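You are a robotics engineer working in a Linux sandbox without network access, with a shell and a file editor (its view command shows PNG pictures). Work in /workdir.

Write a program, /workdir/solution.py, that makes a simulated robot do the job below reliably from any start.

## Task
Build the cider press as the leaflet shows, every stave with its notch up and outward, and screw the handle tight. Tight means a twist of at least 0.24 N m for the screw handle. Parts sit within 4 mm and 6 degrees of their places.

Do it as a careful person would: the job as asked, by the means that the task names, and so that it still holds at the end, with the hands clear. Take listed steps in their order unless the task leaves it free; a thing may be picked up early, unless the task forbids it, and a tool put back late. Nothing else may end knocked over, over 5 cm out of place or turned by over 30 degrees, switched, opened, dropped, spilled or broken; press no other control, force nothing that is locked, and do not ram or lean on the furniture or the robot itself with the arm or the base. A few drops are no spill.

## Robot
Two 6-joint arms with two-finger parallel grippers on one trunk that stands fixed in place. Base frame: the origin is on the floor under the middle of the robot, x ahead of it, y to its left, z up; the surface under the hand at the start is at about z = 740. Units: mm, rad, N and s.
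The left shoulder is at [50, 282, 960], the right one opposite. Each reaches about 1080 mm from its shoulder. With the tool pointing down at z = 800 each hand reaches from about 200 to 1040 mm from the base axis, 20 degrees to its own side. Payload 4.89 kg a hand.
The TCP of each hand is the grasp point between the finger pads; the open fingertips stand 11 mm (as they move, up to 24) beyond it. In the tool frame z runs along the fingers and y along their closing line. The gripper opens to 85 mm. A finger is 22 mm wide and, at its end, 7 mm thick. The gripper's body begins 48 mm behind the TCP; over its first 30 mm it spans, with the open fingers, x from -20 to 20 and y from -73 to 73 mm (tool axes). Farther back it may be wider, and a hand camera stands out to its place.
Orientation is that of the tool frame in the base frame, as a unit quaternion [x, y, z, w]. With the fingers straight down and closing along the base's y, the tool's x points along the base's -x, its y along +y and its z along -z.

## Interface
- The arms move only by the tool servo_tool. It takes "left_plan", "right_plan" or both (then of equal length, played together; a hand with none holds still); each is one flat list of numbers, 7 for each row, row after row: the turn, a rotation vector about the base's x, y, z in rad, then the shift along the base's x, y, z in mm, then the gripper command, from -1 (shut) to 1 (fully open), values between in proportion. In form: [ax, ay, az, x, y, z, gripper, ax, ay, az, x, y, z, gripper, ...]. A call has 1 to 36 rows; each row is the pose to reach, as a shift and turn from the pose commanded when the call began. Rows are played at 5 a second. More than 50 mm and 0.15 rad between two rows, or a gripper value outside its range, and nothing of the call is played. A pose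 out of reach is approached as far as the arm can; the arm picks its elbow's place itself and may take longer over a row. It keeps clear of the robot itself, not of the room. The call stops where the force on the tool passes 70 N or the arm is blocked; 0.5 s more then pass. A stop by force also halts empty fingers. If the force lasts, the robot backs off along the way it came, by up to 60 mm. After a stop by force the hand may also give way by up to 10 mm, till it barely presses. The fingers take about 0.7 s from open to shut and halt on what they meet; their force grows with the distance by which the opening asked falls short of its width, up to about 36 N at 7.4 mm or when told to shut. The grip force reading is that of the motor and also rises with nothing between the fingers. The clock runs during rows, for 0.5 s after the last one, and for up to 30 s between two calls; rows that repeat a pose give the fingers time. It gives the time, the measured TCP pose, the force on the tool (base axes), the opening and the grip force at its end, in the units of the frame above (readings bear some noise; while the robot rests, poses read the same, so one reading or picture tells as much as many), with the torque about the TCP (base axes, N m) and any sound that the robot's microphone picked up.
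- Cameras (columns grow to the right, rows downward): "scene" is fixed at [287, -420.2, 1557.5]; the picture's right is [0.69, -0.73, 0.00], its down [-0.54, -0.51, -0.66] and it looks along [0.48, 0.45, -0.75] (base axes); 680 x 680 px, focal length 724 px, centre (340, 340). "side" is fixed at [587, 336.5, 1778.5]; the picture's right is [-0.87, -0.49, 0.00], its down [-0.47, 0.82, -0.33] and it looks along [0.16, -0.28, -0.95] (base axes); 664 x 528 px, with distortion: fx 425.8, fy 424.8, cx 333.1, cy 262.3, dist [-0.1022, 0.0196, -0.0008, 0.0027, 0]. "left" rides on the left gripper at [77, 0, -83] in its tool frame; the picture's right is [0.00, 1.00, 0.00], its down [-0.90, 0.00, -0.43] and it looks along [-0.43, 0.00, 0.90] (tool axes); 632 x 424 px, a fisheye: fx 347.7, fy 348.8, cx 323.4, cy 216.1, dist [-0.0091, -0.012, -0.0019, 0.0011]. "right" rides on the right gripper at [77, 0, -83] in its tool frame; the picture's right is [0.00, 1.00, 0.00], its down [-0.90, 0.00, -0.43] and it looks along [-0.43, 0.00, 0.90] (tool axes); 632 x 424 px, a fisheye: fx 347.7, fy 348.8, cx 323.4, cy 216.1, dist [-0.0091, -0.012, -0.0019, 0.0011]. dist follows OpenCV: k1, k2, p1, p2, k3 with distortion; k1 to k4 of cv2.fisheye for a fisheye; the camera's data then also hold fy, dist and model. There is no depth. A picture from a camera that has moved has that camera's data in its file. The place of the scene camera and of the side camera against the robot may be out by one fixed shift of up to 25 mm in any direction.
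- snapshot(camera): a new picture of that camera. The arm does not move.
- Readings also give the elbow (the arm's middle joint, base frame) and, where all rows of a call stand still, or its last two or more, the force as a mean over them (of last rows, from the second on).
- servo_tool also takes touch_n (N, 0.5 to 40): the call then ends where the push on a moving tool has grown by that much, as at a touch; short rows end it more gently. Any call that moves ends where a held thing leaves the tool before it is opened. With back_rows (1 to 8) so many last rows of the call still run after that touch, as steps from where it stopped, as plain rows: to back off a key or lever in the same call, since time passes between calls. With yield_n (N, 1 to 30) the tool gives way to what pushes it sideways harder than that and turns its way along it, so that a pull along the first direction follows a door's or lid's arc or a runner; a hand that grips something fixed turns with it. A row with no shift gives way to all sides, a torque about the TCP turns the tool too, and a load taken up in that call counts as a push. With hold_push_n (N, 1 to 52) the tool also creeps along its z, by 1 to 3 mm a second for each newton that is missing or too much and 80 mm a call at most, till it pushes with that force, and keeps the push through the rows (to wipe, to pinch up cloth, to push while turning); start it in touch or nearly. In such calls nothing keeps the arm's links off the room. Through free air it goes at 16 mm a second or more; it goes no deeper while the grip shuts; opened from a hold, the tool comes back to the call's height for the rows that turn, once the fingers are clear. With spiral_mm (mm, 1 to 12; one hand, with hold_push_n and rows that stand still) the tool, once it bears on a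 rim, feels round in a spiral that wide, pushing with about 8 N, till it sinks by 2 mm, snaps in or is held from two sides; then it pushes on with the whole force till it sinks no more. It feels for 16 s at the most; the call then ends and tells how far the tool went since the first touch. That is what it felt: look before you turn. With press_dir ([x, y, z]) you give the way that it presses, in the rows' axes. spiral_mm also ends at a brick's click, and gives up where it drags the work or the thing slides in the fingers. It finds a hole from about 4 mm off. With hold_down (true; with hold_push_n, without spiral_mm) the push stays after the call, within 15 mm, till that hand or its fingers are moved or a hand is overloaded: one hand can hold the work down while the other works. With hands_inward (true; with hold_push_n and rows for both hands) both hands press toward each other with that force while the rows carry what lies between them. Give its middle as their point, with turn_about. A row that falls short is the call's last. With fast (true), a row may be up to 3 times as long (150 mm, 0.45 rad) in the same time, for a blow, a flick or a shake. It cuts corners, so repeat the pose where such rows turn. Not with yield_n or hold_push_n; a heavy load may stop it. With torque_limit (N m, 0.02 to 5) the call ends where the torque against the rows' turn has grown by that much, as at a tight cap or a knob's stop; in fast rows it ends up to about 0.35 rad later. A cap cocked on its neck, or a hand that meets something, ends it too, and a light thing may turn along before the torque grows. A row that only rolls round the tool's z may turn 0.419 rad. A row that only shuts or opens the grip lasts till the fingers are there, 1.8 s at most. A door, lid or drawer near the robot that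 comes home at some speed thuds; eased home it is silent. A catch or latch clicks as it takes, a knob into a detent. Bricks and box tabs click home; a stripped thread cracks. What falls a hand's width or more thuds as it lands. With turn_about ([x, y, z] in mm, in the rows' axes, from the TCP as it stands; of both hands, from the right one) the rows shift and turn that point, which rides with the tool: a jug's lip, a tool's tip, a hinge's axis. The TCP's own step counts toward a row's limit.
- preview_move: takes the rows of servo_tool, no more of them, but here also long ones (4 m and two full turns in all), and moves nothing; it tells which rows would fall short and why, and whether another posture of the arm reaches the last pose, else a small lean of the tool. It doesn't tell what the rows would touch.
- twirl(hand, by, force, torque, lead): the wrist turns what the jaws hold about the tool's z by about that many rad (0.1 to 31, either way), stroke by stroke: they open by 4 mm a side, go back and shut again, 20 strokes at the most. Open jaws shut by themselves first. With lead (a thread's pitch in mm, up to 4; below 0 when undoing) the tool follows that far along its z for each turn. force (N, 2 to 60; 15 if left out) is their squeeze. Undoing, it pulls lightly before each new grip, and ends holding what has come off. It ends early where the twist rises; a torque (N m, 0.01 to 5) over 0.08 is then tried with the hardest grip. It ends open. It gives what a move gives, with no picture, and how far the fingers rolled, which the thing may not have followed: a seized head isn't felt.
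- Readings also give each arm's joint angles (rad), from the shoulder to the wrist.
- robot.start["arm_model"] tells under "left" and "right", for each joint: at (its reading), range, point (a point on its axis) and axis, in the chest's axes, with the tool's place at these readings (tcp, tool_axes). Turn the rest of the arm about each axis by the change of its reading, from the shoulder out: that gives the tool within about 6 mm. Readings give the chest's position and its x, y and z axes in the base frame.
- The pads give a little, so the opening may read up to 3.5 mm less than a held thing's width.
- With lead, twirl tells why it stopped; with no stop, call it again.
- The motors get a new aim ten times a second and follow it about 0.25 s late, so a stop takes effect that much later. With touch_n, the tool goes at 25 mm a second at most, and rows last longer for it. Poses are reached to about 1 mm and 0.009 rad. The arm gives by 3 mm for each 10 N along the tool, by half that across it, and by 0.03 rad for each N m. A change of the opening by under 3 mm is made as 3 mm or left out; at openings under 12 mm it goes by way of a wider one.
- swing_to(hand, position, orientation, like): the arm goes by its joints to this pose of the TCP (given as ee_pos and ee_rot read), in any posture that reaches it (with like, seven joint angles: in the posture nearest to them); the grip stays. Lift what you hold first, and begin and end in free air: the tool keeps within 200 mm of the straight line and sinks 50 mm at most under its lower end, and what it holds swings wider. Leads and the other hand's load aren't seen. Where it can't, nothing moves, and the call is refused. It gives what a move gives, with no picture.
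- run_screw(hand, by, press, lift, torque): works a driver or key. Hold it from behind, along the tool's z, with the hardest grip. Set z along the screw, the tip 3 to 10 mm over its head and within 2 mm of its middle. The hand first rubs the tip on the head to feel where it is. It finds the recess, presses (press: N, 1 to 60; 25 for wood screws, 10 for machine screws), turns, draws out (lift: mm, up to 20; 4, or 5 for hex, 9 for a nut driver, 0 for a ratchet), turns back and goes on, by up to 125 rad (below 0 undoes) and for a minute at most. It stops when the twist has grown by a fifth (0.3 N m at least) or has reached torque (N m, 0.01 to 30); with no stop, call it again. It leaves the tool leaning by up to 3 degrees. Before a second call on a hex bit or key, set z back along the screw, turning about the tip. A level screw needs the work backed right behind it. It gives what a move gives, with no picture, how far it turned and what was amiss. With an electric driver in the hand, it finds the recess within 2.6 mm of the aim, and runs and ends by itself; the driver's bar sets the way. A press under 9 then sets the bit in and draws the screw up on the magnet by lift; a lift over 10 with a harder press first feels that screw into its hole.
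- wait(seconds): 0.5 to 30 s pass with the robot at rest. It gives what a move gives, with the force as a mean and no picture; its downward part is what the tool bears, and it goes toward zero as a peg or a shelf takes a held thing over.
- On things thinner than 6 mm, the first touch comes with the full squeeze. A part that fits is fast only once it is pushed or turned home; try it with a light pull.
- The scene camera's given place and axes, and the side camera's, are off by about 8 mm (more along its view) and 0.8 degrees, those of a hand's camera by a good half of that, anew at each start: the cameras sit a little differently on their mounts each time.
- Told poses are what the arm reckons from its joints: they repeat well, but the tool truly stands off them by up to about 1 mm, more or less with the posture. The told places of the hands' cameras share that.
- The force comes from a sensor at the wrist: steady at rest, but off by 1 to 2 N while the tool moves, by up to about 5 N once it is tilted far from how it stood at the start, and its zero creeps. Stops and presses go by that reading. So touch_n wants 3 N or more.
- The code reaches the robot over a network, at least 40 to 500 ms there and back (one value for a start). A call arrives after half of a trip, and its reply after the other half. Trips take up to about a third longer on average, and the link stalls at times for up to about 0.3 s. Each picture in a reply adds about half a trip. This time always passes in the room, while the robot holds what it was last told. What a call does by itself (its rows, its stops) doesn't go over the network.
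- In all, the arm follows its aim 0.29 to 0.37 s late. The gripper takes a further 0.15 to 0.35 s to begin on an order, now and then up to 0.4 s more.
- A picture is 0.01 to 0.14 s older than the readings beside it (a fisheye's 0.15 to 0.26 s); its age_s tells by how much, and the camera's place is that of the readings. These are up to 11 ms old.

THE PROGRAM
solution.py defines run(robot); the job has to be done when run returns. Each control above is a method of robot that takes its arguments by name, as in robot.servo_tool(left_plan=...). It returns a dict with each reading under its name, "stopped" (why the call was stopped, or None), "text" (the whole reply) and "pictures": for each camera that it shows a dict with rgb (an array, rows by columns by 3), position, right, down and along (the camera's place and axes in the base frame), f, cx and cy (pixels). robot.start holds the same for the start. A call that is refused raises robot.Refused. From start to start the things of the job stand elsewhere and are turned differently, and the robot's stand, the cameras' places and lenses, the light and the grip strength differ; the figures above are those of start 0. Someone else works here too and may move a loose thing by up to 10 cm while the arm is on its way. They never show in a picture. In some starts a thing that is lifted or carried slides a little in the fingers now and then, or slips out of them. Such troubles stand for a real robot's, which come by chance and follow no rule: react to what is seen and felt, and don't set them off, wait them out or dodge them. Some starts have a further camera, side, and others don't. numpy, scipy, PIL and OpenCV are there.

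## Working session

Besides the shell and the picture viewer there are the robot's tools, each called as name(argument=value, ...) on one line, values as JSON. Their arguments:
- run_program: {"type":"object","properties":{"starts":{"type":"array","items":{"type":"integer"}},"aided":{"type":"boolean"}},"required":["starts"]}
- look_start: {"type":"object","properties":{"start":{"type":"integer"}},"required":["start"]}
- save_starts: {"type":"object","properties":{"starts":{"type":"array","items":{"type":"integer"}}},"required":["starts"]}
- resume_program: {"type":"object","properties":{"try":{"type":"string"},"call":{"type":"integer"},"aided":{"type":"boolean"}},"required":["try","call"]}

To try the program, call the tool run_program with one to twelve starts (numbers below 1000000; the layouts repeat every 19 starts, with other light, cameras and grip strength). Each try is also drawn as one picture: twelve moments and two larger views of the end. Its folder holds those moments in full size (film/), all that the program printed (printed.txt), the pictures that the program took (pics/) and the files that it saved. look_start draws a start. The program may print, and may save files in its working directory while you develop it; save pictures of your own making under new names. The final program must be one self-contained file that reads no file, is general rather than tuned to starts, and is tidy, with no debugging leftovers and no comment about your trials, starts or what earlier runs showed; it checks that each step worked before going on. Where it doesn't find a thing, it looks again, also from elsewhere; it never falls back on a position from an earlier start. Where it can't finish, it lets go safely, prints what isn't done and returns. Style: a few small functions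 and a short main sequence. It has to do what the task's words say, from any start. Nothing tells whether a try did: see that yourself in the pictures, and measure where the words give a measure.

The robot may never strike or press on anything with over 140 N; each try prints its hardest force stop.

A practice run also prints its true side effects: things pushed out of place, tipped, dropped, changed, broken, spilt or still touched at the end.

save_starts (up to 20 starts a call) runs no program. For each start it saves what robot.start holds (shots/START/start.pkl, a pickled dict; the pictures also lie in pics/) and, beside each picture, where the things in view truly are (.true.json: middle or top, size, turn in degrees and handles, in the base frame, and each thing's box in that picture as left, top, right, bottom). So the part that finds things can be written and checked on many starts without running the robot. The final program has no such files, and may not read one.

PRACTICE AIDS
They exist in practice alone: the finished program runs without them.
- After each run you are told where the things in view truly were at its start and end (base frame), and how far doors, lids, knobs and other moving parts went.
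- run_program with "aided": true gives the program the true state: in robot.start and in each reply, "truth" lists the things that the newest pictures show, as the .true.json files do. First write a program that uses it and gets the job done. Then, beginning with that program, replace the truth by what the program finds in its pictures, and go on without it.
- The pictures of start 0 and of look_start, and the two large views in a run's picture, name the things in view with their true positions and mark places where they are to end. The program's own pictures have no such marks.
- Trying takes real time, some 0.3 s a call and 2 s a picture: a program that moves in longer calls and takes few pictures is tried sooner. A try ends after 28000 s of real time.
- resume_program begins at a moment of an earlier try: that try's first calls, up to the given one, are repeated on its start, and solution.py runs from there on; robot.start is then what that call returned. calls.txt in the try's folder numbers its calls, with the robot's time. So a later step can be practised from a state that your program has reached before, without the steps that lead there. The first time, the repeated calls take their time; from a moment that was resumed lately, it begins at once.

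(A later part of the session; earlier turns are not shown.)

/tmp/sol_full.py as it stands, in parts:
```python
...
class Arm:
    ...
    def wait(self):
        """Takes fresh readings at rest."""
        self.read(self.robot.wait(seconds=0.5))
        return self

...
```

```bash
cd /workdir && cat src/c_vision.py
```

```text
# ---------------------------------------------------------------- vision

def sample(image, pixels):
    """The image's values at pixels of any shape (..., 2)."""
    rows = pixels.reshape(-1, pixels.shape[-2], 2).astype(np.float32)
    values = cv2.remap(image, rows, None, cv2.INTER_LINEAR, borderMode=cv2.BORDER_REPLICATE)
    return values.reshape(*pixels.shape[:-1], -1)


def edge_field(image, floor=3.0):
    """Per pixel the doubled direction of the colour gradient; of length 1 at a clear edge."""
    gx, gy = (cv2.Sobel(image, cv2.CV_32F, i, 1 - i, scale=1 / 8) for i in (1, 0))
    xx, yy, xy = (gx * gx).sum(2), (gy * gy).sum(2), (gx * gy).sum(2)
    return np.dstack([xx - yy, 2 * xy]) / (xx + yy + 3 * floor ** 2)[..., None]


def hidden(eye, points, solids, margin):
    """Which points lie behind one of the solids, grown by a margin."""
    if not solids or not len(points):
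        return np.zeros(len(points), bool)
    planes, starts = np.vstack(solids), np.cumsum([0] + [len(s) for s in solids[:-1]])
    lengths = norm(points - eye, axis=1)[:, None]
    slope = (points - eye) / lengths @ planes[:, :3].T
    cut = (margin - planes @ [*eye, 1]) / np.where(abs(slope) < 1e-9, 1e-9, slope)
    enter = np.maximum.reduceat(np.where(slope <= -1e-9, cut, 0), starts, axis=1)
    leave = np.minimum.reduceat(np.where(slope > -1e-9, cut, lengths), starts, axis=1)
    return (np.minimum(leave, lengths) > enter).any(axis=1)


def distances(points, solids):
    """About how far each point is from the nearest solid; below zero inside one."""
    planes, starts = np.vstack(solids), np.cumsum([0] + [len(s) for s in solids[:-1]])
    return np.maximum.reduceat(points @ planes[:, :3].T + planes[:, 3], starts, axis=1).min(axis=1)


class View:
    """A picture of a hand's fisheye camera."""

    def __init__(self, picture, arm):
        self.arm, self.told = arm, arm.told
        self.focal = np.array([picture["f"], picture["fy"]])
        self.centre, self.dist = np.array([picture["cx"], picture["cy"]]), picture["dist"]
        self.image = cv2.GaussianBlur(picture["rgb"].astype(np.float32), (0, 0), 0.7)
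        self.field = cv2.GaussianBlur(edge_field(self.image), (0, 0), 0.8)
        self.gripper = Shape().add(gripper_shape(arm.width), arm.pose)

    @property
    def pose(self):
        return self.arm.offset @ self.told @ self.arm.mount

    def lens(self, points):
        """Pixels of points in the camera's frame."""
        off = np.hypot(points[..., 0], points[..., 1]) + 1e-9
        angle = np.minimum(np.arctan2(off, points[..., 2]), 1.5)
        bent = angle * np.polyval([*self.dist[::-1], 1], angle * angle)
        return self.centre + self.focal * points[..., :2] * (bent / off)[..., None]

    def pixels(self, points):
        return self.lens(carry(inv(self.pose), points))

    def inside(self, pixels):
        return ((pixels > 5) & (pixels < np.array(self.image.shape[1::-1]) - 6)).all(axis=-1)

    def visible(self, shape, relative, others):
        """Points and tangents of the edges in view, for a pose of the shape in the camera's frame."""
        eye, pose = inv(relative)[:3, 3], self.pose @ relative
        points, tangents = np.hsplit(np.vstack([shape.edges, shape.sides(eye)]), 2)
        ok = self.inside(self.lens(carry(relative, points))) & ~hidden(eye, points, shape.solids, -0.25)
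        points, tangents = points[ok], tangents[ok]
        ok = ~hidden(self.pose[:3, 3], carry(pose, points), self.gripper.solids + others, 1.0)
        return points[ok], tangents[ok]

    def normals(self, points, tangents):
        """Pixels and unit normals of edges in the camera's frame."""
        pixels = self.lens(points)
        along = self.lens(points + 0.1 * tangents) - pixels
        along /= norm(along, axis=-1, keepdims=True) + 1e-12
        return pixels, along[..., ::-1] * [1, -1]

    def nearest_edges(self, pixels, normals, window, colour):
        """Across each expected edge: how far off the best edge lies, and whether there is one."""
        steps = np.arange(-window - 1, window + 1.01, 0.5)
        across = pixels[:, None] + normals[:, None] * steps[:, None]
        profile = sum(sample(self.image, across + k * normals[:, None, ::-1] * [1, -1]) for k in (-1, 0, 1)) / 3
        rise = profile[:, 2:] - profile[:, :-2]
        rise = norm(rise, axis=2) if colour is None else rise @ colour
        before, here, after, steps = rise[:, :-2], rise[:, 1:-1], rise[:, 2:], steps[2:-2]
        peaks = np.where((here >= before) & (here > after) & (here > 3.5), here, 0)
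        merit = np.sqrt(peaks) * np.exp(-(steps / window) ** 2)
        at = np.arange(len(pixels)), merit.argmax(axis=1)
        fine = 0.25 * (before - after)[at] / np.minimum((before + after - 2 * here)[at], -1e-6)
        return steps[at[1]] + np.clip(fine, -0.25, 0.25), merit[at] > 0


def agreement(view, shape, poses, others):
    """For each of several similar poses, the summed match with the picture; and the edge count."""
    relative = inv(view.pose) @ poses
    points, tangents = view.visible(shape, relative[len(poses) // 2], others)
    if not len(points):
        return np.zeros(len(poses)), 0
    turns = relative[:, :3, :3].transpose(0, 2, 1)
    pixels, n = view.normals(points @ turns + relative[:, None, :3, 3], tangents @ turns)
    field = sample(view.field, pixels)
    match = field[..., 0] * (n[..., 0] ** 2 - n[..., 1] ** 2) + field[..., 1] * 2 * n[..., 0] * n[..., 1]
    return (match * view.inside(pixels)).sum(axis=1), len(points)


def best_of(shape, views, poses, others):
    poses = np.array(poses)
    return poses[sum(agreement(view, shape, poses, others)[0] for view in views).argmax()]


def align(shape, views, relative, spread, others, windows=(4, 3, 2, 2)):
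    """Finds x so that relative(x, view), the shape's pose in each camera, fits the edges seen.

    spread is how far x may be expected from zero. Gives x, the share of edges met and their count.
    """
    x, spread = np.zeros(len(spread)), np.array(spread, float)
    for window in windows:
        matches, count = [], 0
        for view in views:
            pose = relative(x * spread, view)
            points, tangents = view.visible(shape, pose, others)
            if len(points):
                pixels, normals = view.normals(carry(pose, points), tangents @ pose[:3, :3].T)
                off, ok = view.nearest_edges(pixels, normals, window, shape.colour)
                matches.append((view, points[ok], (pixels + normals * off[:, None])[ok], normals[ok]))
                count += len(points)
        if count < 10:
            return x * spread, 0.0, count

        def misses(x):
            return np.concatenate([((view.lens(carry(relative(x * spread, view), points)) - found) * normals).sum(1)
                                   for view, points, found, normals in matches])

        miss = misses(x)
        slopes = np.array([misses(x + 1e-3 * step) - miss for step in np.eye(len(x))]).T / 1e-3
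        for _ in range(4):
            weighted = slopes.T / (1 + (miss / (0.25 * window)) ** 2)
            step = -np.linalg.solve(weighted @ slopes + np.eye(len(x)), weighted @ miss + x)
            x, miss = x + step, miss + slopes @ step
    return x * spread, (abs(miss) < 0.9).sum() / count, count


def refine(shape, pose, views, spread, others=(), pivot=None, windows=(4, 3, 2, 2)):
    """Improves a pose by shifts and turns in a pivot frame. Gives it, the share met and the count."""
    pivot = pose if pivot is None else pivot
    rest = inv(pivot) @ pose
    x, share, count = align(shape, views, lambda x, view: inv(view.pose) @ pivot @ nudge(x) @ rest,
                            spread, list(others), windows)
    return pivot @ nudge(x) @ rest, share, count


def merit(fit):
    _, share, count = fit
    return share * count / (count + 100)


def plan_field(views, z, xs, ys):
    """The edge field of the level plane at a height, as a mean over the views, less any even grain."""
    grid = np.dstack([*np.meshgrid(xs, ys), np.full((len(ys), len(xs)), z)])
    total, count = 0, 0
    for view in views:
        pixels, few = view.pixels(grid), grid[::4, ::4]
        behind = hidden(view.pose[:3, 3], few.reshape(-1, 3), view.gripper.solids, 2.0).reshape(few.shape[:2])
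        free = view.inside(pixels) & ~np.kron(behind, np.ones((4, 4), bool))[:len(ys), :len(xs)]
        total = total + edge_field(sample(view.image, pixels), 4.0) * free[..., None]
        count = count + free
    mean = (total / (count + 0.5)[..., None]).astype(np.float32)
    return cv2.GaussianBlur(mean, (0, 0), 0.7) - 0.7 * cv2.GaussianBlur(mean, (0, 0), 6)


def candidates(shape, views, centre, reach, cell):
    """Yields poses within reach (x, y) of a centre where the shape's outline from above matches, the best first."""
    above = np.array([0, 0, 1e5])
    tops = ~hidden(above, shape.edges[:, :3] + (0, 0, 2), shape.solids, 1.0)
    outline = np.vstack([shape.edges[tops], shape.sides(above)])
    half = int(norm(outline[:, :2], axis=1).max() / cell) + 2
    xs, ys = (c + np.arange(-int(r / cell) - half, int(r / cell) + half + 1) * cell for c, r in zip(centre, reach))
    heights = np.round(outline[:, 2] / 6) * 6
    levels = [(outline[heights == h], plan_field(views, centre[2] + outline[heights == h, 2].mean(), xs, ys))
              for h in np.unique(heights)]
    yaws = np.linspace(0, shape.period, int(half * shape.period / 2.5), endpoint=False) if shape.period else [0]
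    best, best_yaw = np.full((len(ys), len(xs)), -np.inf), np.zeros((len(ys), len(xs)))
    for yaw in yaws:
        score = 0
        for edges, field in levels:
            kernel = np.zeros((2 * half + 1, 2 * half + 1, 2), np.float32)
            cells = np.round(carry(flat(yaw=yaw), edges[:, :3]) / cell).astype(int) + half
            doubled = 2 * (np.arctan2(edges[:, 4], edges[:, 3]) + yaw)
            np.add.at(kernel, (cells[:, 1], cells[:, 0]), -np.c_[np.cos(doubled), np.sin(doubled)])
            score = score + sum(cv2.filter2D(field[..., i], -1, kernel[..., i]) for i in (0, 1))
        best_yaw[score > best] = yaw
        best = np.maximum(best, score)
    best = best[half:-half, half:-half]
    while best.max() > -np.inf:
        i, j = np.unravel_index(best.argmax(), best.shape)
        yield flat(xs[j + half], ys[i + half], centre[2], best_yaw[i + half, j + half])
        best[max(0, i - 6):i + 7, max(0, j - 6):j + 7] = -np.inf


def level_candidates(shape, views, others, place, reach, count=6):
    """The best few poses on the table that lie outside the other things."""
    poses = candidates(shape, views, (*place, TABLE_Z), reach, 2.5)
    free = (pose for pose in poses if not others or distances(pose[None, :3, 3] + (0, 0, 5), others) > 0)
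    return itertools.islice(free, count)


def evolve(score, poses, sizes, turns):
    """A random search: keeps the poses that score best, and strews new ones ever closer round them."""
    rng = np.random.default_rng(0)
    for size in sizes:
        best = poses[np.argsort(-score(poses))[:30]]
        steps = size * rng.normal(size=(540, 6)) * (1, 1, 1.3, *turns)
        poses = np.insert(np.resize(best, (540, 4, 4)) @ [nudge(step) for step in steps], 285, best, axis=0)
    return poses[score(poses).argmax()]


def settle(shape, views, others, pose, sizes, turns):
    """Shifts and turns a pose about the shape's middle till it meets most edges."""
    back = frame(-shape.middle)
    return evolve(lambda poses: sum(agreement(view, shape, poses @ back, others)[0] for view in views),
                  np.array([pose @ inv(back)]), sizes, turns) @ back


def fallen_candidates(shape, views, others, place, reach):
    """Yields poses for a part that may have tipped over, or may lean on something."""
    for rest in shape.rests:
        lying = shape if rest is shape.rests[0] else Shape(2 * pi).add(shape, rest)
        for pose in level_candidates(lying, views, others, place, reach, 3):
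            yield pose @ rest
            yield settle(shape, views, others, pose @ rest, np.geomspace(4, 0.5, 8), (.025, .025, .025))


def tint(colours):
    """Colours without their brightness."""
    return -np.diff(np.log(colours + 8), axis=-1)


def stave_tint(views, staves):
    """The tint that a camera gives the staves, from views of some whose poses are known."""
    points = np.vstack([carry(pose, np.mgrid[-2:-1, -5:6:10, 35:105:8].reshape(3, -1).T) for pose in staves])
    return np.median(np.vstack([tint(sample(view.image, view.pixels(points)))[view.inside(view.pixels(points))]
                                for view in views]), axis=0)


def stave_marks(view, known):
    """Per pixel: 1 on small patches of the staves' tint, -1 on other tints, 0 on the gripper and on known staves."""
    warmth, redness = np.moveaxis((tint(view.image) - view.arm.wood) @ [[1, 1], [1, -1]], -1, 0)
    wood = ((abs(warmth + 0.05) < 0.35) & (abs(redness + 0.08) < 0.165)).astype(np.float32)
    marks = 2 * wood - 1 - 2 * np.maximum(cv2.blur(wood, (91, 91)) - 0.5, 0) * wood
    for corners in view.gripper.corners + [carry(pose, box) for pose in known for box in STAVE.corners]:
        hull = cv2.convexHull(view.pixels(corners).round().astype(np.int32))
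        cv2.polylines(cv2.fillConvexPoly(marks, hull, 0), [hull], True, 0, 3)
    return cv2.GaussianBlur(np.pad(marks[3:-3, 3:-3], 3), (0, 0), 2)


def stave_candidates(views, known, others, place, reach):
    """Yields poses for a stave, standing or fallen: first it is to cover patches of its tint, then to meet edges."""
    rng, marks, spin = np.random.default_rng(0), [stave_marks(view, known) for view in views], (.018, .018, .11)
    faces = np.eye(3)[[0] * 60 + [1] * 32 + [2] * 8]
    skin = np.where(faces, np.resize([1, -1], (100, 1)), qmc.Halton(3, seed=0).random(100) * 2 - 1) * (6.5, 12, 56)

    def cover(poses):
        turns = poses[:, :3, :3].transpose(0, 2, 1)
        points = skin @ turns + poses[:, None, :3, 3]
        total = -0.3 * np.maximum(TABLE_Z - 1 - points[..., 2:], 0)
        for view, mark in zip(views, marks):
            rays = poses[:, :3, 3:] - view.pose[:3, 3:]
            total += sample(mark, view.pixels(points)) * abs(faces @ turns @ rays) / norm(rays, axis=1, keepdims=True)
        return total.sum(axis=(1, 2))

    low, high = (*np.subtract(place, reach), TABLE_Z + 3), (*np.add(place, reach), TABLE_Z + 130)
    seeds = rng.uniform(low, high, (int(reach[0] * reach[1] / 100), 1000, 3))
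    votes = sum(sample(mark, view.pixels(seeds)) for view, mark in zip(views, marks))
    seeds = seeds.reshape(-1, 3)[np.argsort(-votes.ravel())[:2000]]
    for _ in range(3):
        near = norm(seeds - seeds[:1], axis=1) < 90
        if near.any():
            poses = map(frame, rng.choice(seeds[near][:300], 3000), Rotation.random(3000, rng).as_rotvec())
            pose = evolve(cover, np.array(list(poses)), np.geomspace(8, 0.8, 11), spin)
            for flip in (np.zeros(3), *np.eye(3) * pi):
                flipped = pose @ frame(turn=flip) @ flat(z=-56)
                yield settle(STAVE, views, others, flipped, np.geomspace(2.5, 0.5, 6), spin)
        seeds = seeds[~near]
```

```bash
cd /workdir && cat src/d_arm.py src/e_bench.py
```

```text
# ---------------------------------------------------------------- arms

REST = (450, 470, 1070)     # where the left hand waits; the right one opposite

# stretch: how much farther the elbow could go; swivel: about the upright at the shoulder; roll: of the last joint;
# knuckle: points along the axis at the forearm's end
Posture = namedtuple("Posture", "stretch swivel roll knuckle")


class Arm:
    """One arm with its gripper and camera."""

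    ROLL_LIMIT = 2.98

    def __init__(self, robot, hand):
        self.robot, self.hand, self.side = robot, hand, 1 if hand == "left" else -1
        self.base = np.add(robot.start["chest position"], robot.start["arm_model"][hand]["point"][0])
        self.offset = np.eye(4)         # the shift that makes both arms agree at the pan
        self.opening = 85.0             # as last asked
        picture = self.read(robot.start)["pictures"][hand]
        axes = Rotation.from_matrix(np.c_[picture["right"], picture["down"], picture["along"]])
        self.mount = inv(self.told) @ frame(picture["position"], axes.as_rotvec())

    def read(self, reply):
        self.told = frame(reply[self.hand + "_ee_pos"], Rotation.from_quat(reply[self.hand + "_ee_rot"]).as_rotvec())
        self.width = reply[self.hand + "_width"]
        self.force = np.array(reply[self.hand + "_contact_force"])
        self.torque = np.array(reply[self.hand + "_wrist_torque"])
        return reply

    @property
    def pose(self):
        return self.offset @ self.told

    def posture(self, pose):
        """How the arm stands at a tool pose."""
        wrist = pose[:3, 3] - 242 * pose[:3, 2] - self.base
        swivel = np.arctan2(wrist[1], wrist[0]) + self.side * np.arcsin(min(1, 134 / norm(wrist[:2])))
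        across = np.array([-np.sin(swivel), np.cos(swivel), 0])
        link = np.cross(pose[:3, 2], across)
        link /= norm(link)
        span = norm(wrist - wrist @ across * across - 100 * link)
        roll = np.arctan2(link @ -pose[:3, 1], link @ -pose[:3, 0])
        knuckle = self.base + wrist - 100 * link + np.outer(np.arange(-20, 141, 40), self.side * across)
        return Posture(min(817 - span, span - 145, norm(wrist[:2]) - 255), swivel, roll, knuckle)

    def slack(self, pose):
        """The least room to the arm's limits, the trunk and the resting arm; below zero a pose is out of reach."""
        posture, hand = self.posture(pose), carry(pose, np.array([(0, 0, 0), (0, 0, -242)]))[:, :2]
        other = np.linspace((50, 282), REST[:2], 4) * (1, -self.side)
        apart = norm(hand[:, None] - other, axis=2).min()
        return min(posture.stretch - 8, 400 * (self.ROLL_LIMIT - abs(posture.roll)), *hand[:, 0] - 165, apart - 210)

    def in_reach(self, pose, margin=10):
        """The pose, shifted toward the shoulder or away from it as far as needed."""
        out = (pose[:3, 3] - 242 * pose[:3, 2] - self.base)[:2]
        way = out / norm(out) * np.sign(450 - norm(out))
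        shifted = (flat(*way * by) @ pose for by in range(0, 300, 3))
        return next((near for near in shifted if self.posture(near).stretch > margin), pose)

    def path(self, start, goal, step):
        """Poses along a straight line, rolling the way that the wrist allows."""
        first, last = self.posture(start), self.posture(goal)
        yaw = last.swivel - first.swivel + last.roll - first.roll
        rest = turn_of(flat(yaw=-yaw) @ goal @ inv(start))
        shift = goal[:3, 3] - start[:3, 3]
        count = int(max(norm(shift) / step, (abs(yaw) + norm(rest)) / 0.13)) + 1
        shares, poses = np.arange(count) + 1, []
        if count > 3 and step > 10:
            shares = [0.3, *shares, count + 0.7, count + 1]     # a gentle start and end
        for share in np.array(shares) / shares[-1]:
            poses.append(flat(yaw=share * yaw) @ frame(turn=share * rest) @ start)
            poses[-1][:3, 3] = start[:3, 3] + share * shift
        return [self.in_reach(pose) for pose in poses]

    def play(self, poses, **options):
        """Runs through tool poses; gives why the arm stopped short, or None."""
        while poses:
            turns = [turn_of(pose @ inv(self.pose)) for pose in poses[:36]]
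            count = next((i for i, turn in enumerate(turns) if norm(turn) > 2.9), len(turns))
            rows = [[*turn, *pose[:3, 3] - self.pose[:3, 3], self.opening / 42.5 - 1]
                    for turn, pose in zip(turns[:count], poses)]
            reply = self.read(self.robot.servo_tool(**{self.hand + "_plan": np.ravel(rows).tolist()}, **options))
            if reply["stopped"]:
                return reply["stopped"]
            if "out of reach" in reply["text"] and norm(poses[count - 1][:3, 3] - self.pose[:3, 3]) > 3:
                return "out of reach"
            poses = poses[count:]
        return None

    def push(self, goal, step, force):
        """Goes straight to a goal, but stops at a touch."""
        return self.play(self.path(self.pose, goal, step), touch_n=force)

    def move(self, *goals, step=35):
        """Goes through free air."""
        legs = zip((self.pose, *goals), goals)
        stopped = self.play([pose for start, goal in legs for pose in self.path(start, goal, step)])
        if stopped:
            raise Failed(f"the {self.hand} arm was stopped: {stopped}")

    def travel(self, goal, height=CLEAR_Z):
        """Goes up, across with the TCP at a height or above, and down."""
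        low = [pose for pose in (self.pose, goal) if pose[2, 3] < height]
        self.move(*[self.in_reach(raised(pose, height - pose[2, 3])) for pose in low], goal)

    def grip(self, opening):
        self.opening = opening
        self.play([self.pose] * 3)

    def wait(self):
        """Takes fresh readings at rest."""
        self.read(self.robot.wait(seconds=0.5))
        return self

    def holding(self):
        return self.opening == 0 and self.wait().width > 3

    def look(self):
        self.wait()
        return View(self.robot.snapshot(camera=self.hand)["pictures"][self.hand], self)


# ---------------------------------------------------------------- finding things

SURVEY = ((450, 200, -25), (580, 300, -15), (720, 230, -8))             # the camera's x and y, the tool's lean
AROUND = ((0, 0, -8), (75, 150, 18), (0, 190, 22), (-75, 150, 18))     # heading, distance, lean
OVER_PAN = ((-100, 0, 0), (0, 90, 25), (0, -20, -20), (100, 0, 0))
WHOLE_TABLE = ((600, 0), (400, 620))
SLOTS = [flat(0, 38 * k - 95, 10) for k in range(6)]
RACK_LOOKALIKES = [flat(y=y, yaw=yaw) for y in (-38, 0, 38) for yaw in (0, pi)]
LOOSE = {"hoop": HOOP, "plate": PLATE, "block": BLOCK, "handle": HANDLE, "washer": WASHER}
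STANDING = (2, 2, 0, 0, 0, .02)     # how far a thing on the table may be off its pose


def camera_at(eye, heading, lean):
    """The tool pose that puts the hand's camera at a place."""
    return flat(*eye, heading) @ frame(turn=(0, pi - lean, 0)) @ flat(-77, 0, 83)


def calibrate(arm, views, pose):
    """Finds how the camera sits on the arm from several views of the pan. Gives the pan's pose, or None."""
    starts = [next(candidates(PAN, [view], pose[:3, 3], (25, 25), 1.5)) for view in views]
    singles = [refine(PAN, start, [view], (3, 3, 6, .01, .01, .02))[0] for start, view in zip(starts, views)]
    yaw = np.angle(sum(np.exp(12j * yaw_of(single)) for single in singles)) / 12
    pose, spread = flat(*pose[:3, 3], yaw), np.array([3, 3, 6, .01, .01, .01, 10, 10, 1.5, 0, 0, .02])
    marks = np.array([(70, 0, 40), (0, 70, 40), (-70, 0, 40), (0, -70, 40)])
    seen = [view.pixels(carry(turned_like(pose, flat(*single[:3, 3], yaw_of(single)), PAN.period), marks))
            for view, single in zip(views, singles)]

    def relative(x, view):
        return inv(view.pose @ nudge(x[:6])) @ pose @ nudge(x[6:])

    def misses(x):
        expected = [view.lens(carry(relative(x * spread, view), marks)) for view in views]
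        return np.r_[x, np.ravel(expected) - np.ravel(seen)]

    rough = least_squares(misses, np.zeros(12), loss="soft_l1").x * spread
    fine, share, _ = align(PAN, views, lambda x, view: relative(rough + x, view), spread, [], (3, 2, 2, 1.5))
    log('calibrated', arm.hand, share, pose @ nudge((rough + fine)[6:]), arm.mount @ nudge(rough + fine)) #D
    if share < 0.7:
        return None
    arm.mount = arm.mount @ nudge(rough + fine)
    return pose @ nudge((rough + fine)[6:])


class Bench:
    """The two arms and what they know of the things on the table."""

    def __init__(self, robot):
        self.arms = [Arm(robot, "left"), Arm(robot, "right")]
        self.pan = Thing("pan", PAN)
        self.things = []
        self.table = None               # an outline that lies within the table top
        self.shifts = itertools.cycle((0, 40, -40, 70))     # each survey looks from other places

    def solids(self, *but):
        return [solid for thing in self.things if thing not in but and not thing.lost for solid in thing.solids()]

    def walls(self, *but):
        """All that the arms have to keep clear of."""
        dish = Shape().drum(101, (0, 42)).lump((-7, 7), (-126, 0), (0, 32))
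        return Shape().add(dish, self.pan.pose).solids + self.solids(*but)

    def loose(self, name):
        return [thing for thing in self.things if thing.name == name and thing.on is not self.pan]

    def free_spots(self, part):
        """The roomiest places on the table, no farther off than the racks, behind which the leaflet stands."""
        far = min(rack.pose[0, 3] for rack in self.loose("rack"))
        grid = np.mgrid[200:far:15, -600:600:15, TABLE_Z + 5:TABLE_Z + 6].reshape(3, -1).T
        inside = [cv2.pointPolygonTest(self.table, (x, y), True) for x, y, _ in grid]
        room, spots = np.minimum(distances(grid, self.walls(part)), np.add(inside, 20)), []
        while not spots or room.max() > 50 and len(spots) < 12:
            spots.append(grid[room.argmax(), :2])
            room[norm(grid[:, :2] - spots[-1], axis=1) < 60] = -np.inf
        return spots

    def park(self, arm):
        rest = tool_at(np.multiply(REST, (1, arm.side, 1)), 0, 0, 85)
        if norm(arm.pose[:3, 3] - rest[:3, 3]) > 10:
            arm.travel(rest, 1050)

    def use(self, arm):
        """Gets the other arm out of the way."""
        self.park(self.arms[arm is self.arms[0]])

    def survey(self):
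        """Pictures of the whole table."""
        views, shift = [], next(self.shifts)
        for arm in self.arms:
            self.use(arm)
            for x, y, lean in SURVEY:
                arm.travel(arm.in_reach(camera_at((x + shift, (y + shift) * arm.side, 1230), 0, lean * DEG)), 1050)
                views.append(arm.look())
        return views

    def look_around(self, place):
        """Pictures of a place from several sides."""
        arm, views = self.arms[int(place[1] < 0)], []
        self.use(arm)
        for turn, distance, lean in AROUND:
            heading = np.arctan2(*(place - arm.base[:2])[::-1]) + turn * DEG
            eye = carry(flat(*place, TABLE_Z + 350, heading), np.array([-distance, 0, 0]))
            with contextlib.suppress(Failed):
                arm.travel(arm.in_reach(camera_at(eye, heading, lean * DEG), 40))
            if arm.opening < 85:
                arm.grip(85)
            views.append(arm.look())
        return views

    def find(self, thing, views, place, reach, guesses=(), needed=0.5):
        """Takes the best pose for a thing, with all that is on it, in reach of a place. Tells whether it is sure."""
        riders = [rider for rider in self.things if rider.on is thing]
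        shape, others = Shape(2 * pi if riders else thing.shape.period), self.solids(thing, *riders)
        for part in (thing, *riders):
            shape.add(part.shape, flat() if part is thing else part.local)
        if thing.name == "stave":
            known = [stave.pose for stave in self.things if stave.name == "stave" and stave is not thing]
            poses, spread = stave_candidates(views, known, others, place, reach), (2, 2, 2, .03, .03, .05)
        elif thing.lost and thing.name in LOOSE:
            poses, spread = fallen_candidates(thing.shape, views, others, place, reach), (2, 2, 2, .03, .03, .03)
        else:
            poses, spread = level_candidates(shape, views, others, place, reach), (4, 4, 1, 0, 0, .05)

        def best_fit(poses):
            fits = [refine(shape, pose, views, spread, others, pose @ frame(shape.middle)) for pose in poses]
            log('  fits', thing.name, np.array(sorted(map(merit, fits))[::-1][:4])) #D
            return max(fits, key=merit)

        best = best_fit([*poses, *guesses])
        if thing.name == "rack":
            best = best_fit(best[0] @ RACK_LOOKALIKES)
        log('find', thing.name, *best, merit(best)) #D
        thing.on, thing.local, thing.lost = None, thing.shape.levelled(best[0]), merit(best) < needed
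        [note(view, self, thing) for view in views] #D
        return not thing.lost

    def search(self, thing, *guesses):
        """Looks for a lost thing round its last place, then over the whole table."""
        for again, needed in enumerate((0.55, 0.52, 0.48, 0.44)):
            if again:
                self.find(thing, self.survey(), *WHOLE_TABLE, needed=1)
            place = thing.pose[:2, 3]
            views = self.look_around(place)
            if self.find(thing, views, place, (170, 170), guesses, needed):
                return self.orient_pan(views) if thing is self.pan else None
        raise Hopeless(f"the {thing.name} is not to be found")

    def orient_pan(self, views):
        """The pan looks the same from socket to socket, but for its spout."""
        turned = [self.pan.pose @ flat(yaw=k * pi / 6) for k in range(12)]
        self.pan.pose = max(turned, key=lambda pose: merit(refine(SPOUT, pose, views, [0] * 6, windows=(2,))))
        log('spout', np.array([merit(refine(SPOUT, pose, views, [0] * 6, windows=(2,))) for pose in turned])) #D

    def find_pan(self):
        """Finds the pan, and calibrates both arms on it. Gives the pictures of the table, or None."""
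        views = self.survey()
        pose = next(candidates(PAN, views, (600, 0, TABLE_Z), (400, 400), 3))
        for arm in self.arms[::-1]:
            self.use(arm)
            heading, close = np.arctan2(*(pose[:3, 3] - arm.base)[1::-1]), []
            for turn, back, lean in OVER_PAN:
                tips = carry(flat(*pose[:3, 3], heading), np.array([-back, 0, 235]))
                arm.travel(arm.in_reach(tool_at(tips, heading + turn * DEG, lean * DEG, 85)), 980)
                close.append(arm.look())
            seen = calibrate(arm, close, pose)
            if seen is None:
                return None
            if arm is self.arms[1]:
                pose = flat(*seen[:2, 3], TABLE_Z, yaw_of(seen))
            arm.offset = frame(pose[:3, 3] - seen[:3, 3]) @ arm.offset
        self.pan.pose = pose
        self.orient_pan(close)
        return views

    def set_up(self):
        """Finds all things."""
        views = self.find_pan() or self.find_pan() or self.find_pan()
        if not views:
            raise Hopeless("the pan is not to be found")
        racks = [Thing("rack", RACK), Thing("rack", RACK)]
        groups = [[rack] + [Thing("stave", STAVE, slot, rack) for slot in SLOTS] for rack in racks]
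        self.things.append(self.pan)
        for group in groups + [[Thing(name, shape)] for name, shape in LOOSE.items()]:
            self.things += group
            if not self.find(group[0], views, *WHOLE_TABLE) or group[0] in racks:       # notches show from close by
                self.search(group[0])
        edges = np.vstack([carry(thing.pose, thing.shape.edges[:, :3]) for thing in self.things])
        self.table = cv2.convexHull(edges[:, :2].astype(np.float32))
        for arm in self.arms:
            arm.wood = stave_tint([view for view in views if view.arm is arm], [s.pose for s in self.loose("stave")])

    def check(self, thing, view, spread=STANDING):
        """Fits a thing to a picture, unless it is hidden there; fails if it is gone."""
        pivot = frame(thing.pose[:3, 3])
        pose, share, count = refine(thing.shape, thing.pose, [view], spread, self.solids(thing), pivot, (5, 3, 2, 2))
        log('  see', thing.name, view.n, inv(thing.pose) @ pose, share, count) #D
        if count >= 30 and share >= 0.45:
            thing.pose = pose
        note(view, self, thing) #D
        if count >= 30 and share < 0.45:
            thing.lost = True
            raise Failed(f"the {thing.name} is not where it was")

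    def check_pan(self, view):
        self.check(self.pan, view, (2, 2, .7, 0, 0, .02))

    def check_held(self, part, view):
        """Fits a held part to a picture: it may have slid or turned between the pads. Tells whether it is seen."""
        pads, others = part.on.pose @ flat(z=15), self.solids(part)
        slid = best_of(part.shape, [view], [raised(part.pose, -z) for z in np.arange(-2, 14, 0.5)], others)
        fits = [refine(part.shape, slid, [view], (.7, .7, 2, .015, .015, .01), others, frame(pads[:3, 3]))]
        for angle in np.arange(-20, 21, 5) * DEG:
            steps = itertools.product(np.arange(-9, 10, 1.5), np.arange(-6, 13, 1.5), angle + np.arange(-2, 3) * DEG)
            poses = pads @ [frame((x, 0, z), (0, a, 0)) for x, z, a in steps] @ inv(pads) @ part.pose
            pose = best_of(part.shape, [view], poses, others)
            fits.append(refine(part.shape, pose, [view], (1.5, 1, 1.5, .01, .03, .01), others, pads, (3, 2, 2)))
        pose, share, count = max(fits, key=lambda fit: merit(fit) + 0.08 * (fit is fits[0]))
        log('  held', part.name, view.n, inv(frame(pads[:3, 3])) @ pose @ inv(part.pose) @ frame(pads[:3, 3]), share, count, 'TURNED %.2f' % fits[0][1] if pose is not fits[0][0] else '', 'SLID' if part.pose[2, 3] - pose[2, 3] > 3.5 else '', 'alt %.2f' % max(f[1] for f in fits[1:])) #D
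        if share > 0.4:
            part.pose = pose
        note(view, self, part) #D
        return share > 0.4
```

```bash
cd /workdir && cat src/f_job.py
```

```text
# ---------------------------------------------------------------- choosing arms and grips

# tool: its pose on the part; width: between the pads; hover: the height of the last look before gripping;
# final: whether the part can go to its seat so; detour: what speaks against only moving it on the table so
Grip = namedtuple("Grip", "tool width opening hover final detour", defaults=(True, 100))
Way = namedtuple("Way", "score arm grip start goal")
first = operator.itemgetter(0)


def grip_at(tips, heading, lean, width, hover, room=20):
    return Grip(tool_at(tips, heading * DEG, lean * DEG, width), width, width + room, hover)


def turning_grip(rest, tips, heading, lean, width, detour):
    """A grip on a part as it lies in one of its rests, for putting it down another way."""
    grip = grip_at(tips, heading, lean, width, 30, 14 if width < 25 else 20)
    return grip._replace(tool=inv(rest) @ grip.tool, final=False, detour=detour)


def fallen_stave_grips():
    """Grips across a lying stave: slanted ones for standing it up, and others for only laying it elsewhere."""
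    slanted = [(x, 180, -45, 130) for x in (-25, -8)]
    others = [(x, heading, lean, 230) for x in (-28, 0, 28) for heading in (0, 180) for lean in (-25, 0, 25)]
    return [turning_grip(rest, (x, 0, 2 + 11 * np.sin(abs(lean) * DEG)), heading, lean, width, detour)
            for rest, width in zip(STAVE.rests[1:], (24, 13, 24, 13)) for x, heading, lean, detour in slanted + others]


GRIPS = {
    "plate": [grip_at((5.8, 0, 80), 0, 35, 30, 40),
              turning_grip(PLATE.rests[0], (7.7, 0, 38), 0, 55.4, 30, 130),
              *[turning_grip(PLATE.rests[0], (7.7, 0, 36), 0, lean, 30, 230) for lean in (80, 100)]],
    "stave": [grip_at((-2.5, side * (0.28 * lean - 2.8), 94.3 + 0.17 * lean), side * 90, lean, 8, 30, 14)
              for side in (1, -1) for lean in (20, 30)] + fallen_stave_grips(),
    "hoop": [grip_at((80.5, 0, 9), heading, 0, 33, 35) for heading in (90, -90)],
    "block": [*[grip_at((0, 0, 10), 0, lean, 44, 40) for lean in (0, 25)],
              turning_grip(BLOCK.rests[2], (2, 0, 65), 0, 45, 44, 130),
              turning_grip(BLOCK.rests[2], (0, 0, 70), 0, 0, 44, 230),
              *[turning_grip(BLOCK.rests[1], (20 * side, 0, 24), 90 - 90 * side, -45, 28, 260) for side in (1, -1)],
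              *[turning_grip(BLOCK.rests[1], (0, 0, 22), heading, 0, 28, 360) for heading in (0, 180)]],
    "washer": [grip_at((0, 0, 2), 0, 0, 40, 25), grip_at((4, 0, 5.8), 0, 20, 40, 25)],
    "handle": [*[grip_at((0.15 * lean, 0, 20), 0, lean, 32, 30) for lean in (0, 20)],
               *[grip_at((0, 0.15 * lean, 20), 90, lean, 32, 30) for lean in (0, 20)],
               turning_grip(HANDLE.rests[1], (0, -4.5, 16), -90, -45, 32, 130),
               *[turning_grip(HANDLE.rests[1], (0, 0, 5), heading, 0, 34, 230) for heading in (0, 180)],
               turning_grip(HANDLE.rests[2], (0, 0, 29.3), 90, 45, 32, 260),
               turning_grip(HANDLE.rests[2], (0, 0, 14), 0, 0, 32, 360)],
}


@functools.lru_cache
def hand_points(opening):
    """Points on the fingers, the gripper's body, its camera and the wrist."""
    gap, tip = opening / 2, finger_length(opening)
    profile = [(11, gap, tip), (11, gap + 7, tip), (11, gap + 13, tip - 8), (11, gap + 13, tip - 22),
               (11, gap + 13, tip - 35), (20, gap + 17, tip - 44), (20, gap + 34, tip - 44),
               (20, min(75, gap + 47), -45), (20, min(75, gap + 60), -60), (20, 0, -48)]
    points = [(i * x, j * y, z) for x, y, z in profile for i in (1, 0, -1) for j in (1, -1)]
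    points += [(x, y, z) for x, z in ((40, -62), (60, -62), (80, -71), (100, -80)) for y in (-25, 0, 25)]
    points += [(55 * np.cos(a), 55 * np.sin(a), z) for a in np.arange(12) * pi / 6 for z in range(-280, -90, 30)]
    return np.array(points)


def ease(arm, tool, rise, opening, walls):
    """How well a tool pose suits an arm, there and somewhat higher: 60 at best, far below zero if not at all."""
    points = carry(tool, hand_points(round(opening)))
    if tool[2, 2] > -0.5 or points[:, 2].min() < TABLE_Z - 3:
        return -1000
    posture, slack = arm.posture(tool), min(arm.slack(tool), arm.slack(raised(tool, rise)))
    gap = min(*distances(points, walls), *distances(posture.knuckle, walls) - 55) if walls else 15
    lean = 60 * (1 + tool[2, 2]) + 500 * max(0, -tool[0, 2] - 0.5)
    return min(60, slack, 10 * slack) - 3 * abs(posture.roll) - lean + min(0, 3 * gap - 45, 60 * gap - 45)


def easiest(arm, part, pose, grip, rise, walls=None):
    """Of the poses in which a part looks the same, the one that suits a grip best, after its score."""
    poses = [pose @ flat(yaw=yaw) for yaw in np.arange(0, 6.2, part.shape.period or pi / 12)]
    return max(((ease(arm, p @ grip.tool, rise, grip.opening, walls), p) for p in poses), key=first)


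def best_ways(bench, part, pose, seats):
    """For each seat, the best way to get a part on from a pose. A way without a goal ends on the table."""
    walls, options = bench.walls(part), [[] for _ in seats]
    for arm, grip in itertools.product(bench.arms, GRIPS[part.name]):
        take, start = easiest(arm, part, pose, grip, 60, walls)
        liking = np.clip(0.1 * arm.side * pose[1, 3], -20, 5) + 8 * (grip.final and grip.tool[1, 3] > 1)
        liking -= 25 * max(0, part.tries[arm, id(grip)] - 1)
        for seat, ways in zip(seats, options):
            ways.append(Way(take + liking - grip.detour, arm, grip, start, None))
            if grip.final:
                put, goal = easiest(arm, part, seat.pose, grip, seat.clear)
                ways.append(Way(min(take, put) + liking, arm, grip, start, goal))
    return [max(ways, key=first) for ways in options]


def plan(bench, parts, seats):
    """Chooses the part and the way for the first seat, so that the later seats can be served too."""
    parts = [part for part in parts if part.on is None] or parts
    table = [best_ways(bench, part, part.pose, seats[:len(parts)]) for part in parts]
    rows, columns = linear_sum_assignment([[np.exp(min(-way.score / 30, 20)) for way in ways] for ways in table])
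    i = rows[columns == 0][0]
    log('==', parts[i].name, 12 - len(seats), table[i][0].arm.hand, table[i][0].score, 'direct' if table[i][0].goal is not None else 'DETOUR', table[i][0].start, table[i][0].grip.tool) #D
    if table[i][0].score < -700:
        parts[i].lost = True
        raise Failed(f"the {parts[i].name} lies where it can't be gripped")
    return parts[i], table[i][0]


def best_spot(bench, arm, part, seats):
    """Where and how to put a held part on the table, so that it is best taken on toward the first seat."""
    walls, options = bench.walls(part), []
    for (x, y), yaw, rest in itertools.product(bench.free_spots(part), np.arange(12) * pi / 6, part.shape.rests):
        pose = flat(x, y, TABLE_Z, yaw) @ rest
        here = ease(arm, pose @ inv(part.local), 60, arm.width + 10, walls)
        gap = distances(carry(pose, part.shape.edges[::5, :3]), walls).min()
        options.append((min(here, 10 * here) + 30 * min(0, gap - 20) - 100 * (rest is not part.shape.rests[0]), pose))
    options = [(here + sum(way.score for way in best_ways(bench, part, pose, seats[:1])), pose)
               for here, pose in sorted(options, key=first, reverse=True)[:60]]
    score, pose = max(options, key=first)
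    log('spot', score, pose, pose @ inv(part.local)) #D
    return pose


# ---------------------------------------------------------------- handling the parts

AIMS = [(0, 0), (0, 0), (0, 1.2), (0, -1.2), (1.2, 0), (-1.2, 0), (0, 2.4), (0, -2.4)]


class Seat(Thing):
    """A place for a part, with the heights above it at which the part enters, is clear of all and is let go.

    From aside by some distance, the camera sees past the held part.
    """

    def __init__(self, on, local, entry, clear, release=0, aside=0):
        super().__init__("seat", None, local, on)
        self.entry, self.clear, self.release, self.aside = entry, clear, release, aside

    def has(self, part):
        """Whether a part sits here."""
        off = inv(self.pose) @ turned_like(self.pose, part.pose, part.shape.period)
        log('sits', part.name, off) if norm(off[:3, 3]) < 30 else None #D
        return norm(carry(off, part.shape.middle) - part.shape.middle) < 3.3 and norm(turn_of(off)) < 5 * DEG


def pick(bench, arm, part, grip):
    """Takes a part and lifts it."""
    def sight():
        view = arm.look()
        if part.on:
            bench.check(part.on, view)
        bench.check(part, view, (1, 1, 0, 0, 0, .005) if part.on else STANDING)
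        return part.pose @ grip.tool

    bench.use(arm)
    arm.opening = grip.opening
    arm.travel(arm.in_reach(raised(part.pose @ grip.tool, grip.hover + 40) @ flat(z=-40)))
    arm.move(raised(sight(), grip.hover))
    goal = sight()
    if arm.push(goal, 5, 6):
        arm.push(goal, 3, 6)
    log('down', inv(goal) @ arm.pose, arm.force) #D
    if norm(goal[:3, 3] - arm.pose[:3, 3]) < 2.5:
        arm.grip(0)
    log('shut', arm.width, arm.force) #D
    if abs(arm.width - grip.width) > 3:
        arm.grip(grip.opening)
        part.lost = True
        raise Failed(f"the fingers missed the {part.name}")
    part.on, part.local = arm, frame((inv(arm.pose) @ goal)[:3, 3] * [1, 0, 1]) @ inv(grip.tool)
    inject(arm, part, grip) #D
    arm.move(raised(arm.pose, 35), step=8)
    log('lifted', arm.width, arm.force) #D


def bring(bench, arm, part, seat):
    """Carries a held part near its seat. Gives a picture of both."""
    tool = raised(seat.pose, seat.clear) @ inv(part.local)
    back = np.array([*tool[:2, 0] / norm(tool[:2, 0]), 0])
    hanging = max(pose[2, 3] - part.shape.lowest(pose @ part.local) for pose in (arm.pose, tool))
    arm.travel(arm.in_reach(frame(seat.aside * back) @ tool), TABLE_Z + 215 + hanging)
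    return arm.look()


def lower(arm, part, seat, height, step):
    """Pushes a held part down toward a height over its seat, for as long as it goes on. Gives what is left."""
    before, left = np.inf, part.pose[2, 3] - seat.pose[2, 3] - height
    while before - left > 1 and left > 1.5:
        arm.push(raised(arm.pose, -left), step, 7)
        before, left = left, part.pose[2, 3] - seat.pose[2, 3] - height
        log('lower', left + height, arm.force, arm.torque) #D
        if arm.width < 3:
            raise Failed(f"the {part.name} slipped out of the fingers")
    return left


def insert(bench, arm, part, seat):
    """Lines a held part up and lowers it to its seat; where it meets a rim, tries again close by."""
    for aim in AIMS:
        view = bring(bench, arm, part, seat)
        if arm.width < 3 or not bench.check_held(part, view):
            raise Failed(f"the {part.name} is not seen in the hand")
        bench.check_pan(view)
        arm.move(raised(seat.pose, seat.clear) @ inv(part.local), step=20)
        if lower(arm, part, seat, seat.entry + 4, 5) < 2:
            if not seat.aside:
                bench.check_pan(arm.look())
            for _ in range(3):
                off = (seat.pose @ flat(*aim) - part.pose)[:2, 3]
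                if norm(off) > 0.5:
                    arm.move(flat(*off) @ arm.pose)
            log('over', aim, inv(seat.pose) @ part.pose, arm.force) #D
            entered = lower(arm, part, seat, max(seat.entry - 6, 0), 1.5) < 2
            if entered and lower(arm, part, seat, seat.release - 3, 3) < 13:
                return
        log('MISS') #D
        arm.move(raised(arm.pose, seat.pose[2, 3] + seat.clear - part.pose[2, 3]), step=10)
    raise Failed(f"the {part.name} does not go in")


def release(bench, arm, part, seat):
    """Lets go of a part, backs off and looks how it sits."""
    part.on, part.local = None, seat.pose
    arm.grip(arm.width + 10)
    arm.move(arm.pose @ flat(z=-45), step=10)
    view = arm.look()
    if seat.on:
        bench.check_pan(view)
    bench.check(part, view, (1, 1, 1, .02, .02, .02) if seat.on else STANDING)


def set_down(bench, arm, part, seats):
    """Puts a held part on the table."""
    spot = Seat(None, best_spot(bench, arm, part, seats), 0, 50)
    bench.check_held(part, bring(bench, arm, part, spot))
    arm.move(raised(spot.pose, spot.clear) @ inv(part.local), step=20)
    lower(arm, part, spot, 15, 5)
    arm.push(raised(arm.pose, -25), 1.5, 4)
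    log('set down', inv(spot.pose) @ part.pose, arm.force) #D
    release(bench, arm, part, spot)
    part.lost = part.name == "stave" and spot.pose[2, 2] > 0.9      # a look from all sides shows where its notch is


def free_hands(bench, seats=()):
    """Puts down what the hands still hold, and counts as lost what has slipped out."""
    for part in bench.things:
        if part.on in bench.arms and part.on.holding():
            set_down(bench, part.on, part, seats)
        elif part.on in bench.arms:
            part.put_on(None)
            part.lost = True


def install(bench, name, seats):
    """Puts a part on the first of the seats. After a mishap it finds what is lost and starts over."""
    seat = seats[0]
    for _ in range(12):
        try:
            free_hands(bench, seats)
            for thing in bench.things:
                if thing.lost:
                    bench.search(thing, *[seat.pose] * (thing.name == name))
            for part in bench.loose(name):
                if seat.has(part):
                    return part.put_on(bench.pan)
            part, way = plan(bench, bench.loose(name), seats)
            part.pose = way.start
            part.tries[way.arm, id(way.grip)] += 1
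            pick(bench, way.arm, part, way.grip)
            if way.goal is not None:
                seat.pose = way.goal
                insert(bench, way.arm, part, seat)
                release(bench, way.arm, part, seat)
        except Failed as trouble:
            print(trouble)
            log('TROUBLE', trouble) #D
    raise Hopeless(f"the {name} does not get into place")


# ---------------------------------------------------------------- tightening

THREAD_TOP, THREAD_END = 193, 182       # the handle's heights on the pan
THREAD_START = 27 * DEG                 # set on so, the handle ends in line with the block
TIGHT = 0.38                            # N m, well over the 0.24 asked for
BY_HUB = grip_at((0, 0, 22), 0, 0, 32, 20, 16)
BY_BAR = grip_at((0, 0, 8), -30, 0, 32, 34, 16)


def twist(arm):
    """The steady twist on the wrist about the upright."""
    return np.mean([arm.wait().torque[2] for _ in range(3)])


def sight_handle(bench, arm, handle):
    """Finds how far the handle has turned and sunk on the spindle."""
    arm.move(raised(arm.pose, handle.pose[2, 3] + 85 - arm.pose[2, 3]), step=10)
    view = arm.look()
    poses = [flat(z=z, yaw=yaw) for z in np.arange(THREAD_END - 2, THREAD_TOP + 2) for yaw in np.arange(0, pi, 0.02)]
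    handle.pose = best_of(HANDLE, [view], bench.pan.pose @ poses, bench.solids(handle))
    log('handle', handle.local) #D
    bench.check(handle, view, (.5, .5, 1, 0, 0, .03))


def hover(arm, handle, grip):
    """Brings the open fingers just over the handle. Gives the tool's pose for the grip."""
    tool = easiest(arm, handle, handle.pose, grip, 0)[1] @ grip.tool
    arm.opening = grip.opening
    arm.move(arm.in_reach(raised(tool, grip.hover)))
    return tool


def reach_round(arm, handle, grip):
    """Brings the open fingers down beside the handle's hub. Tells whether they got there."""
    tool = hover(arm, handle, grip)
    arm.push(tool, 3, 6)
    log('round', inv(tool) @ arm.pose, arm.force) #D
    return norm(tool[:3, 3] - arm.pose[:3, 3]) < 3


def spin_down(arm):
    """Twirls the handle by its hub till the twist rises."""
    for _ in range(3):
        if arm.read(arm.robot.twirl(hand=arm.hand, by=20, force=20, torque=0.3, lead=1.75))["stopped"]:
            break
    log('twirl', arm.pose) #D


def turn_tight(arm):
    """Turns by small steps, with the fingers against the handle's bar. Tells whether the wrist felt enough twist."""
    rest = twist(arm)
    arm.grip(0)
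    try:
        for _ in range(30):
            arm.play([arm.pose @ flat(yaw=0.015), arm.pose @ flat(yaw=0.03)])
            felt = twist(arm) - rest
            log('twist', felt) #D
            if felt > TIGHT:
                return True
        return False
    finally:
        arm.grip(BY_BAR.opening)


def tighten(bench):
    """Spins the handle down the thread by its hub, then turns it tight by its bar."""
    handle = next(thing for thing in bench.things if thing.name == "handle")
    arm = max(bench.arms, key=lambda arm: min(30, easiest(arm, handle, handle.pose, BY_HUB, 45)[0])
              - norm(arm.pose[:2, 3] - handle.pose[:2, 3]) / 100)
    bench.use(arm)
    hover(arm, handle, BY_HUB)
    for _ in range(8):
        try:
            sight_handle(bench, arm, handle)
            if reach_round(arm, handle, BY_HUB):
                spin_down(arm)
            sight_handle(bench, arm, handle)
            if handle.local[2, 3] < THREAD_END + 3 and reach_round(arm, handle, BY_BAR) and turn_tight(arm):
                return sight_handle(bench, arm, handle)
        except Failed as trouble:
            print(trouble)
            log('TROUBLE', trouble) #D
    raise Hopeless("the handle does not get tight")


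# ---------------------------------------------------------------- the job

def leaflet(pan):
    """The steps in their order: which part goes where. The six staves opposite the spout come first."""
    sockets = [Seat(pan, flat(yaw=k * pi / 6) @ flat(60.5, 0, 24), 16, 125) for k in range(1, 13)]
    return [("plate", [Seat(pan, flat(z=40), 160, 175, aside=120)]),
            *[("stave", sockets[k:]) for k in range(12)],
            ("hoop", [Seat(pan, flat(z=116), 20, 100, release=11)]),
            ("block", [Seat(pan, flat(z=144), 56, 70, aside=60)]),
            ("washer", [Seat(pan, flat(z=172), 28, 45, aside=40)]),
            ("handle", [Seat(pan, flat(z=THREAD_TOP, yaw=THREAD_START), 7, 24, aside=40)])]


def run(robot):
    bench = Bench(robot)
    steps = leaflet(bench.pan)
    try:
        bench.set_up()
        while steps:
            install(bench, *steps[0])
            steps.pop(0)
        tighten(bench)
        print("The press is built and its handle is tight.")
    except (Failed, Hopeless, robot.Refused) as trouble:
        print(f"Stopped, as {trouble}. Not done:", ", ".join([name for name, _ in steps] + ["tightening"]))
    with contextlib.suppress(Failed, robot.Refused):
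        free_hands(bench)
    for arm in bench.arms:
        with contextlib.suppress(Failed, robot.Refused):
            bench.park(arm)
```

```bash
cd /workdir && sed -n 535,556p runs/029_start130/calls.txt | cut -c1-260; ls runs | tail -8; grep -h "twist" runs/029_start130/log.txt | tail -12
```

```text
535 1104.9 s wait
536 1106.0 s wait
537 1107.0 s servo_tool
538 1108.1 s wait
539 1109.2 s wait
540 1110.3 s wait
541 1111.4 s servo_tool
542 1112.4 s wait
543 1113.5 s wait
544 1114.6 s wait
545 1115.7 s servo_tool
546 1116.7 s wait
547 1117.8 s wait
548 1118.9 s wait
549 1121.4 s servo_tool
550 1123.3 s servo_tool
551 1124.4 s wait
552 1124.5 s snapshot
553 1129.3 s servo_tool
027_start133
028_start119
029_start129
029_start130
029_start131
029_start132
029_start134
029_start142
516: twist 0.13
520: twist 0.15
524: twist 0.18
528: twist 0.07
532: twist 0.02
536: twist -0.08
540: twist 0.02
544: twist 0.20
548: twist 0.58
```

```bash
cd /workdir && grep -h "twist" runs/029_start130/log.txt; cat > solution.py <<'EOF'
import numpy as np
from scipy.spatial.transform import Rotation

def run(robot):
    r = robot.start
    hand = "right"
    def tw():
        rs = [robot.wait(seconds=0.5) for _ in range(3)]
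        return np.mean([x[hand + "_wrist_torque"][2] for x in rs]), rs[-1]
    t, r = tw()
    print("start", t, r[hand + "_width"], r[hand + "_ee_pos"])
    for k in range(25):
        r = robot.servo_tool(**{hand + "_plan": [0, 0, -0.0075, 0, 0, 0, -1, 0, 0, -0.015, 0, 0, 0, -1]})
        txt = r["text"]
        t, q = tw()
        heard = [l for l in (txt + q["text"]).splitlines() if "heard" in l or "sound" in l]
        yaw = Rotation.from_quat(q[hand + "_ee_rot"]).as_matrix()
        print(k, "%.2f" % t, "yaw %.3f" % np.arctan2(yaw[1, 0], yaw[0, 0]), q[hand + "_width"], q[hand + "_contact_force"], r["stopped"], heard)
        if heard or abs(t) > 2.5:
            break
    robot.servo_tool(**{hand + "_plan": [0, 0, 0, 0, 0, 0, 0.2] * 3})
    robot.servo_tool(**{hand + "_plan": [0, 0, 0, 0, 0, 20, 0.2, 0, 0, 0, 0, 0, 40, 0.2, 0, 0, 0, 0, 0, 80, 0.2]})
EOF
```

```text
516: twist 0.13
520: twist 0.15
524: twist 0.18
528: twist 0.07
532: twist 0.02
536: twist -0.08
540: twist 0.02
544: twist 0.20
548: twist 0.58
```

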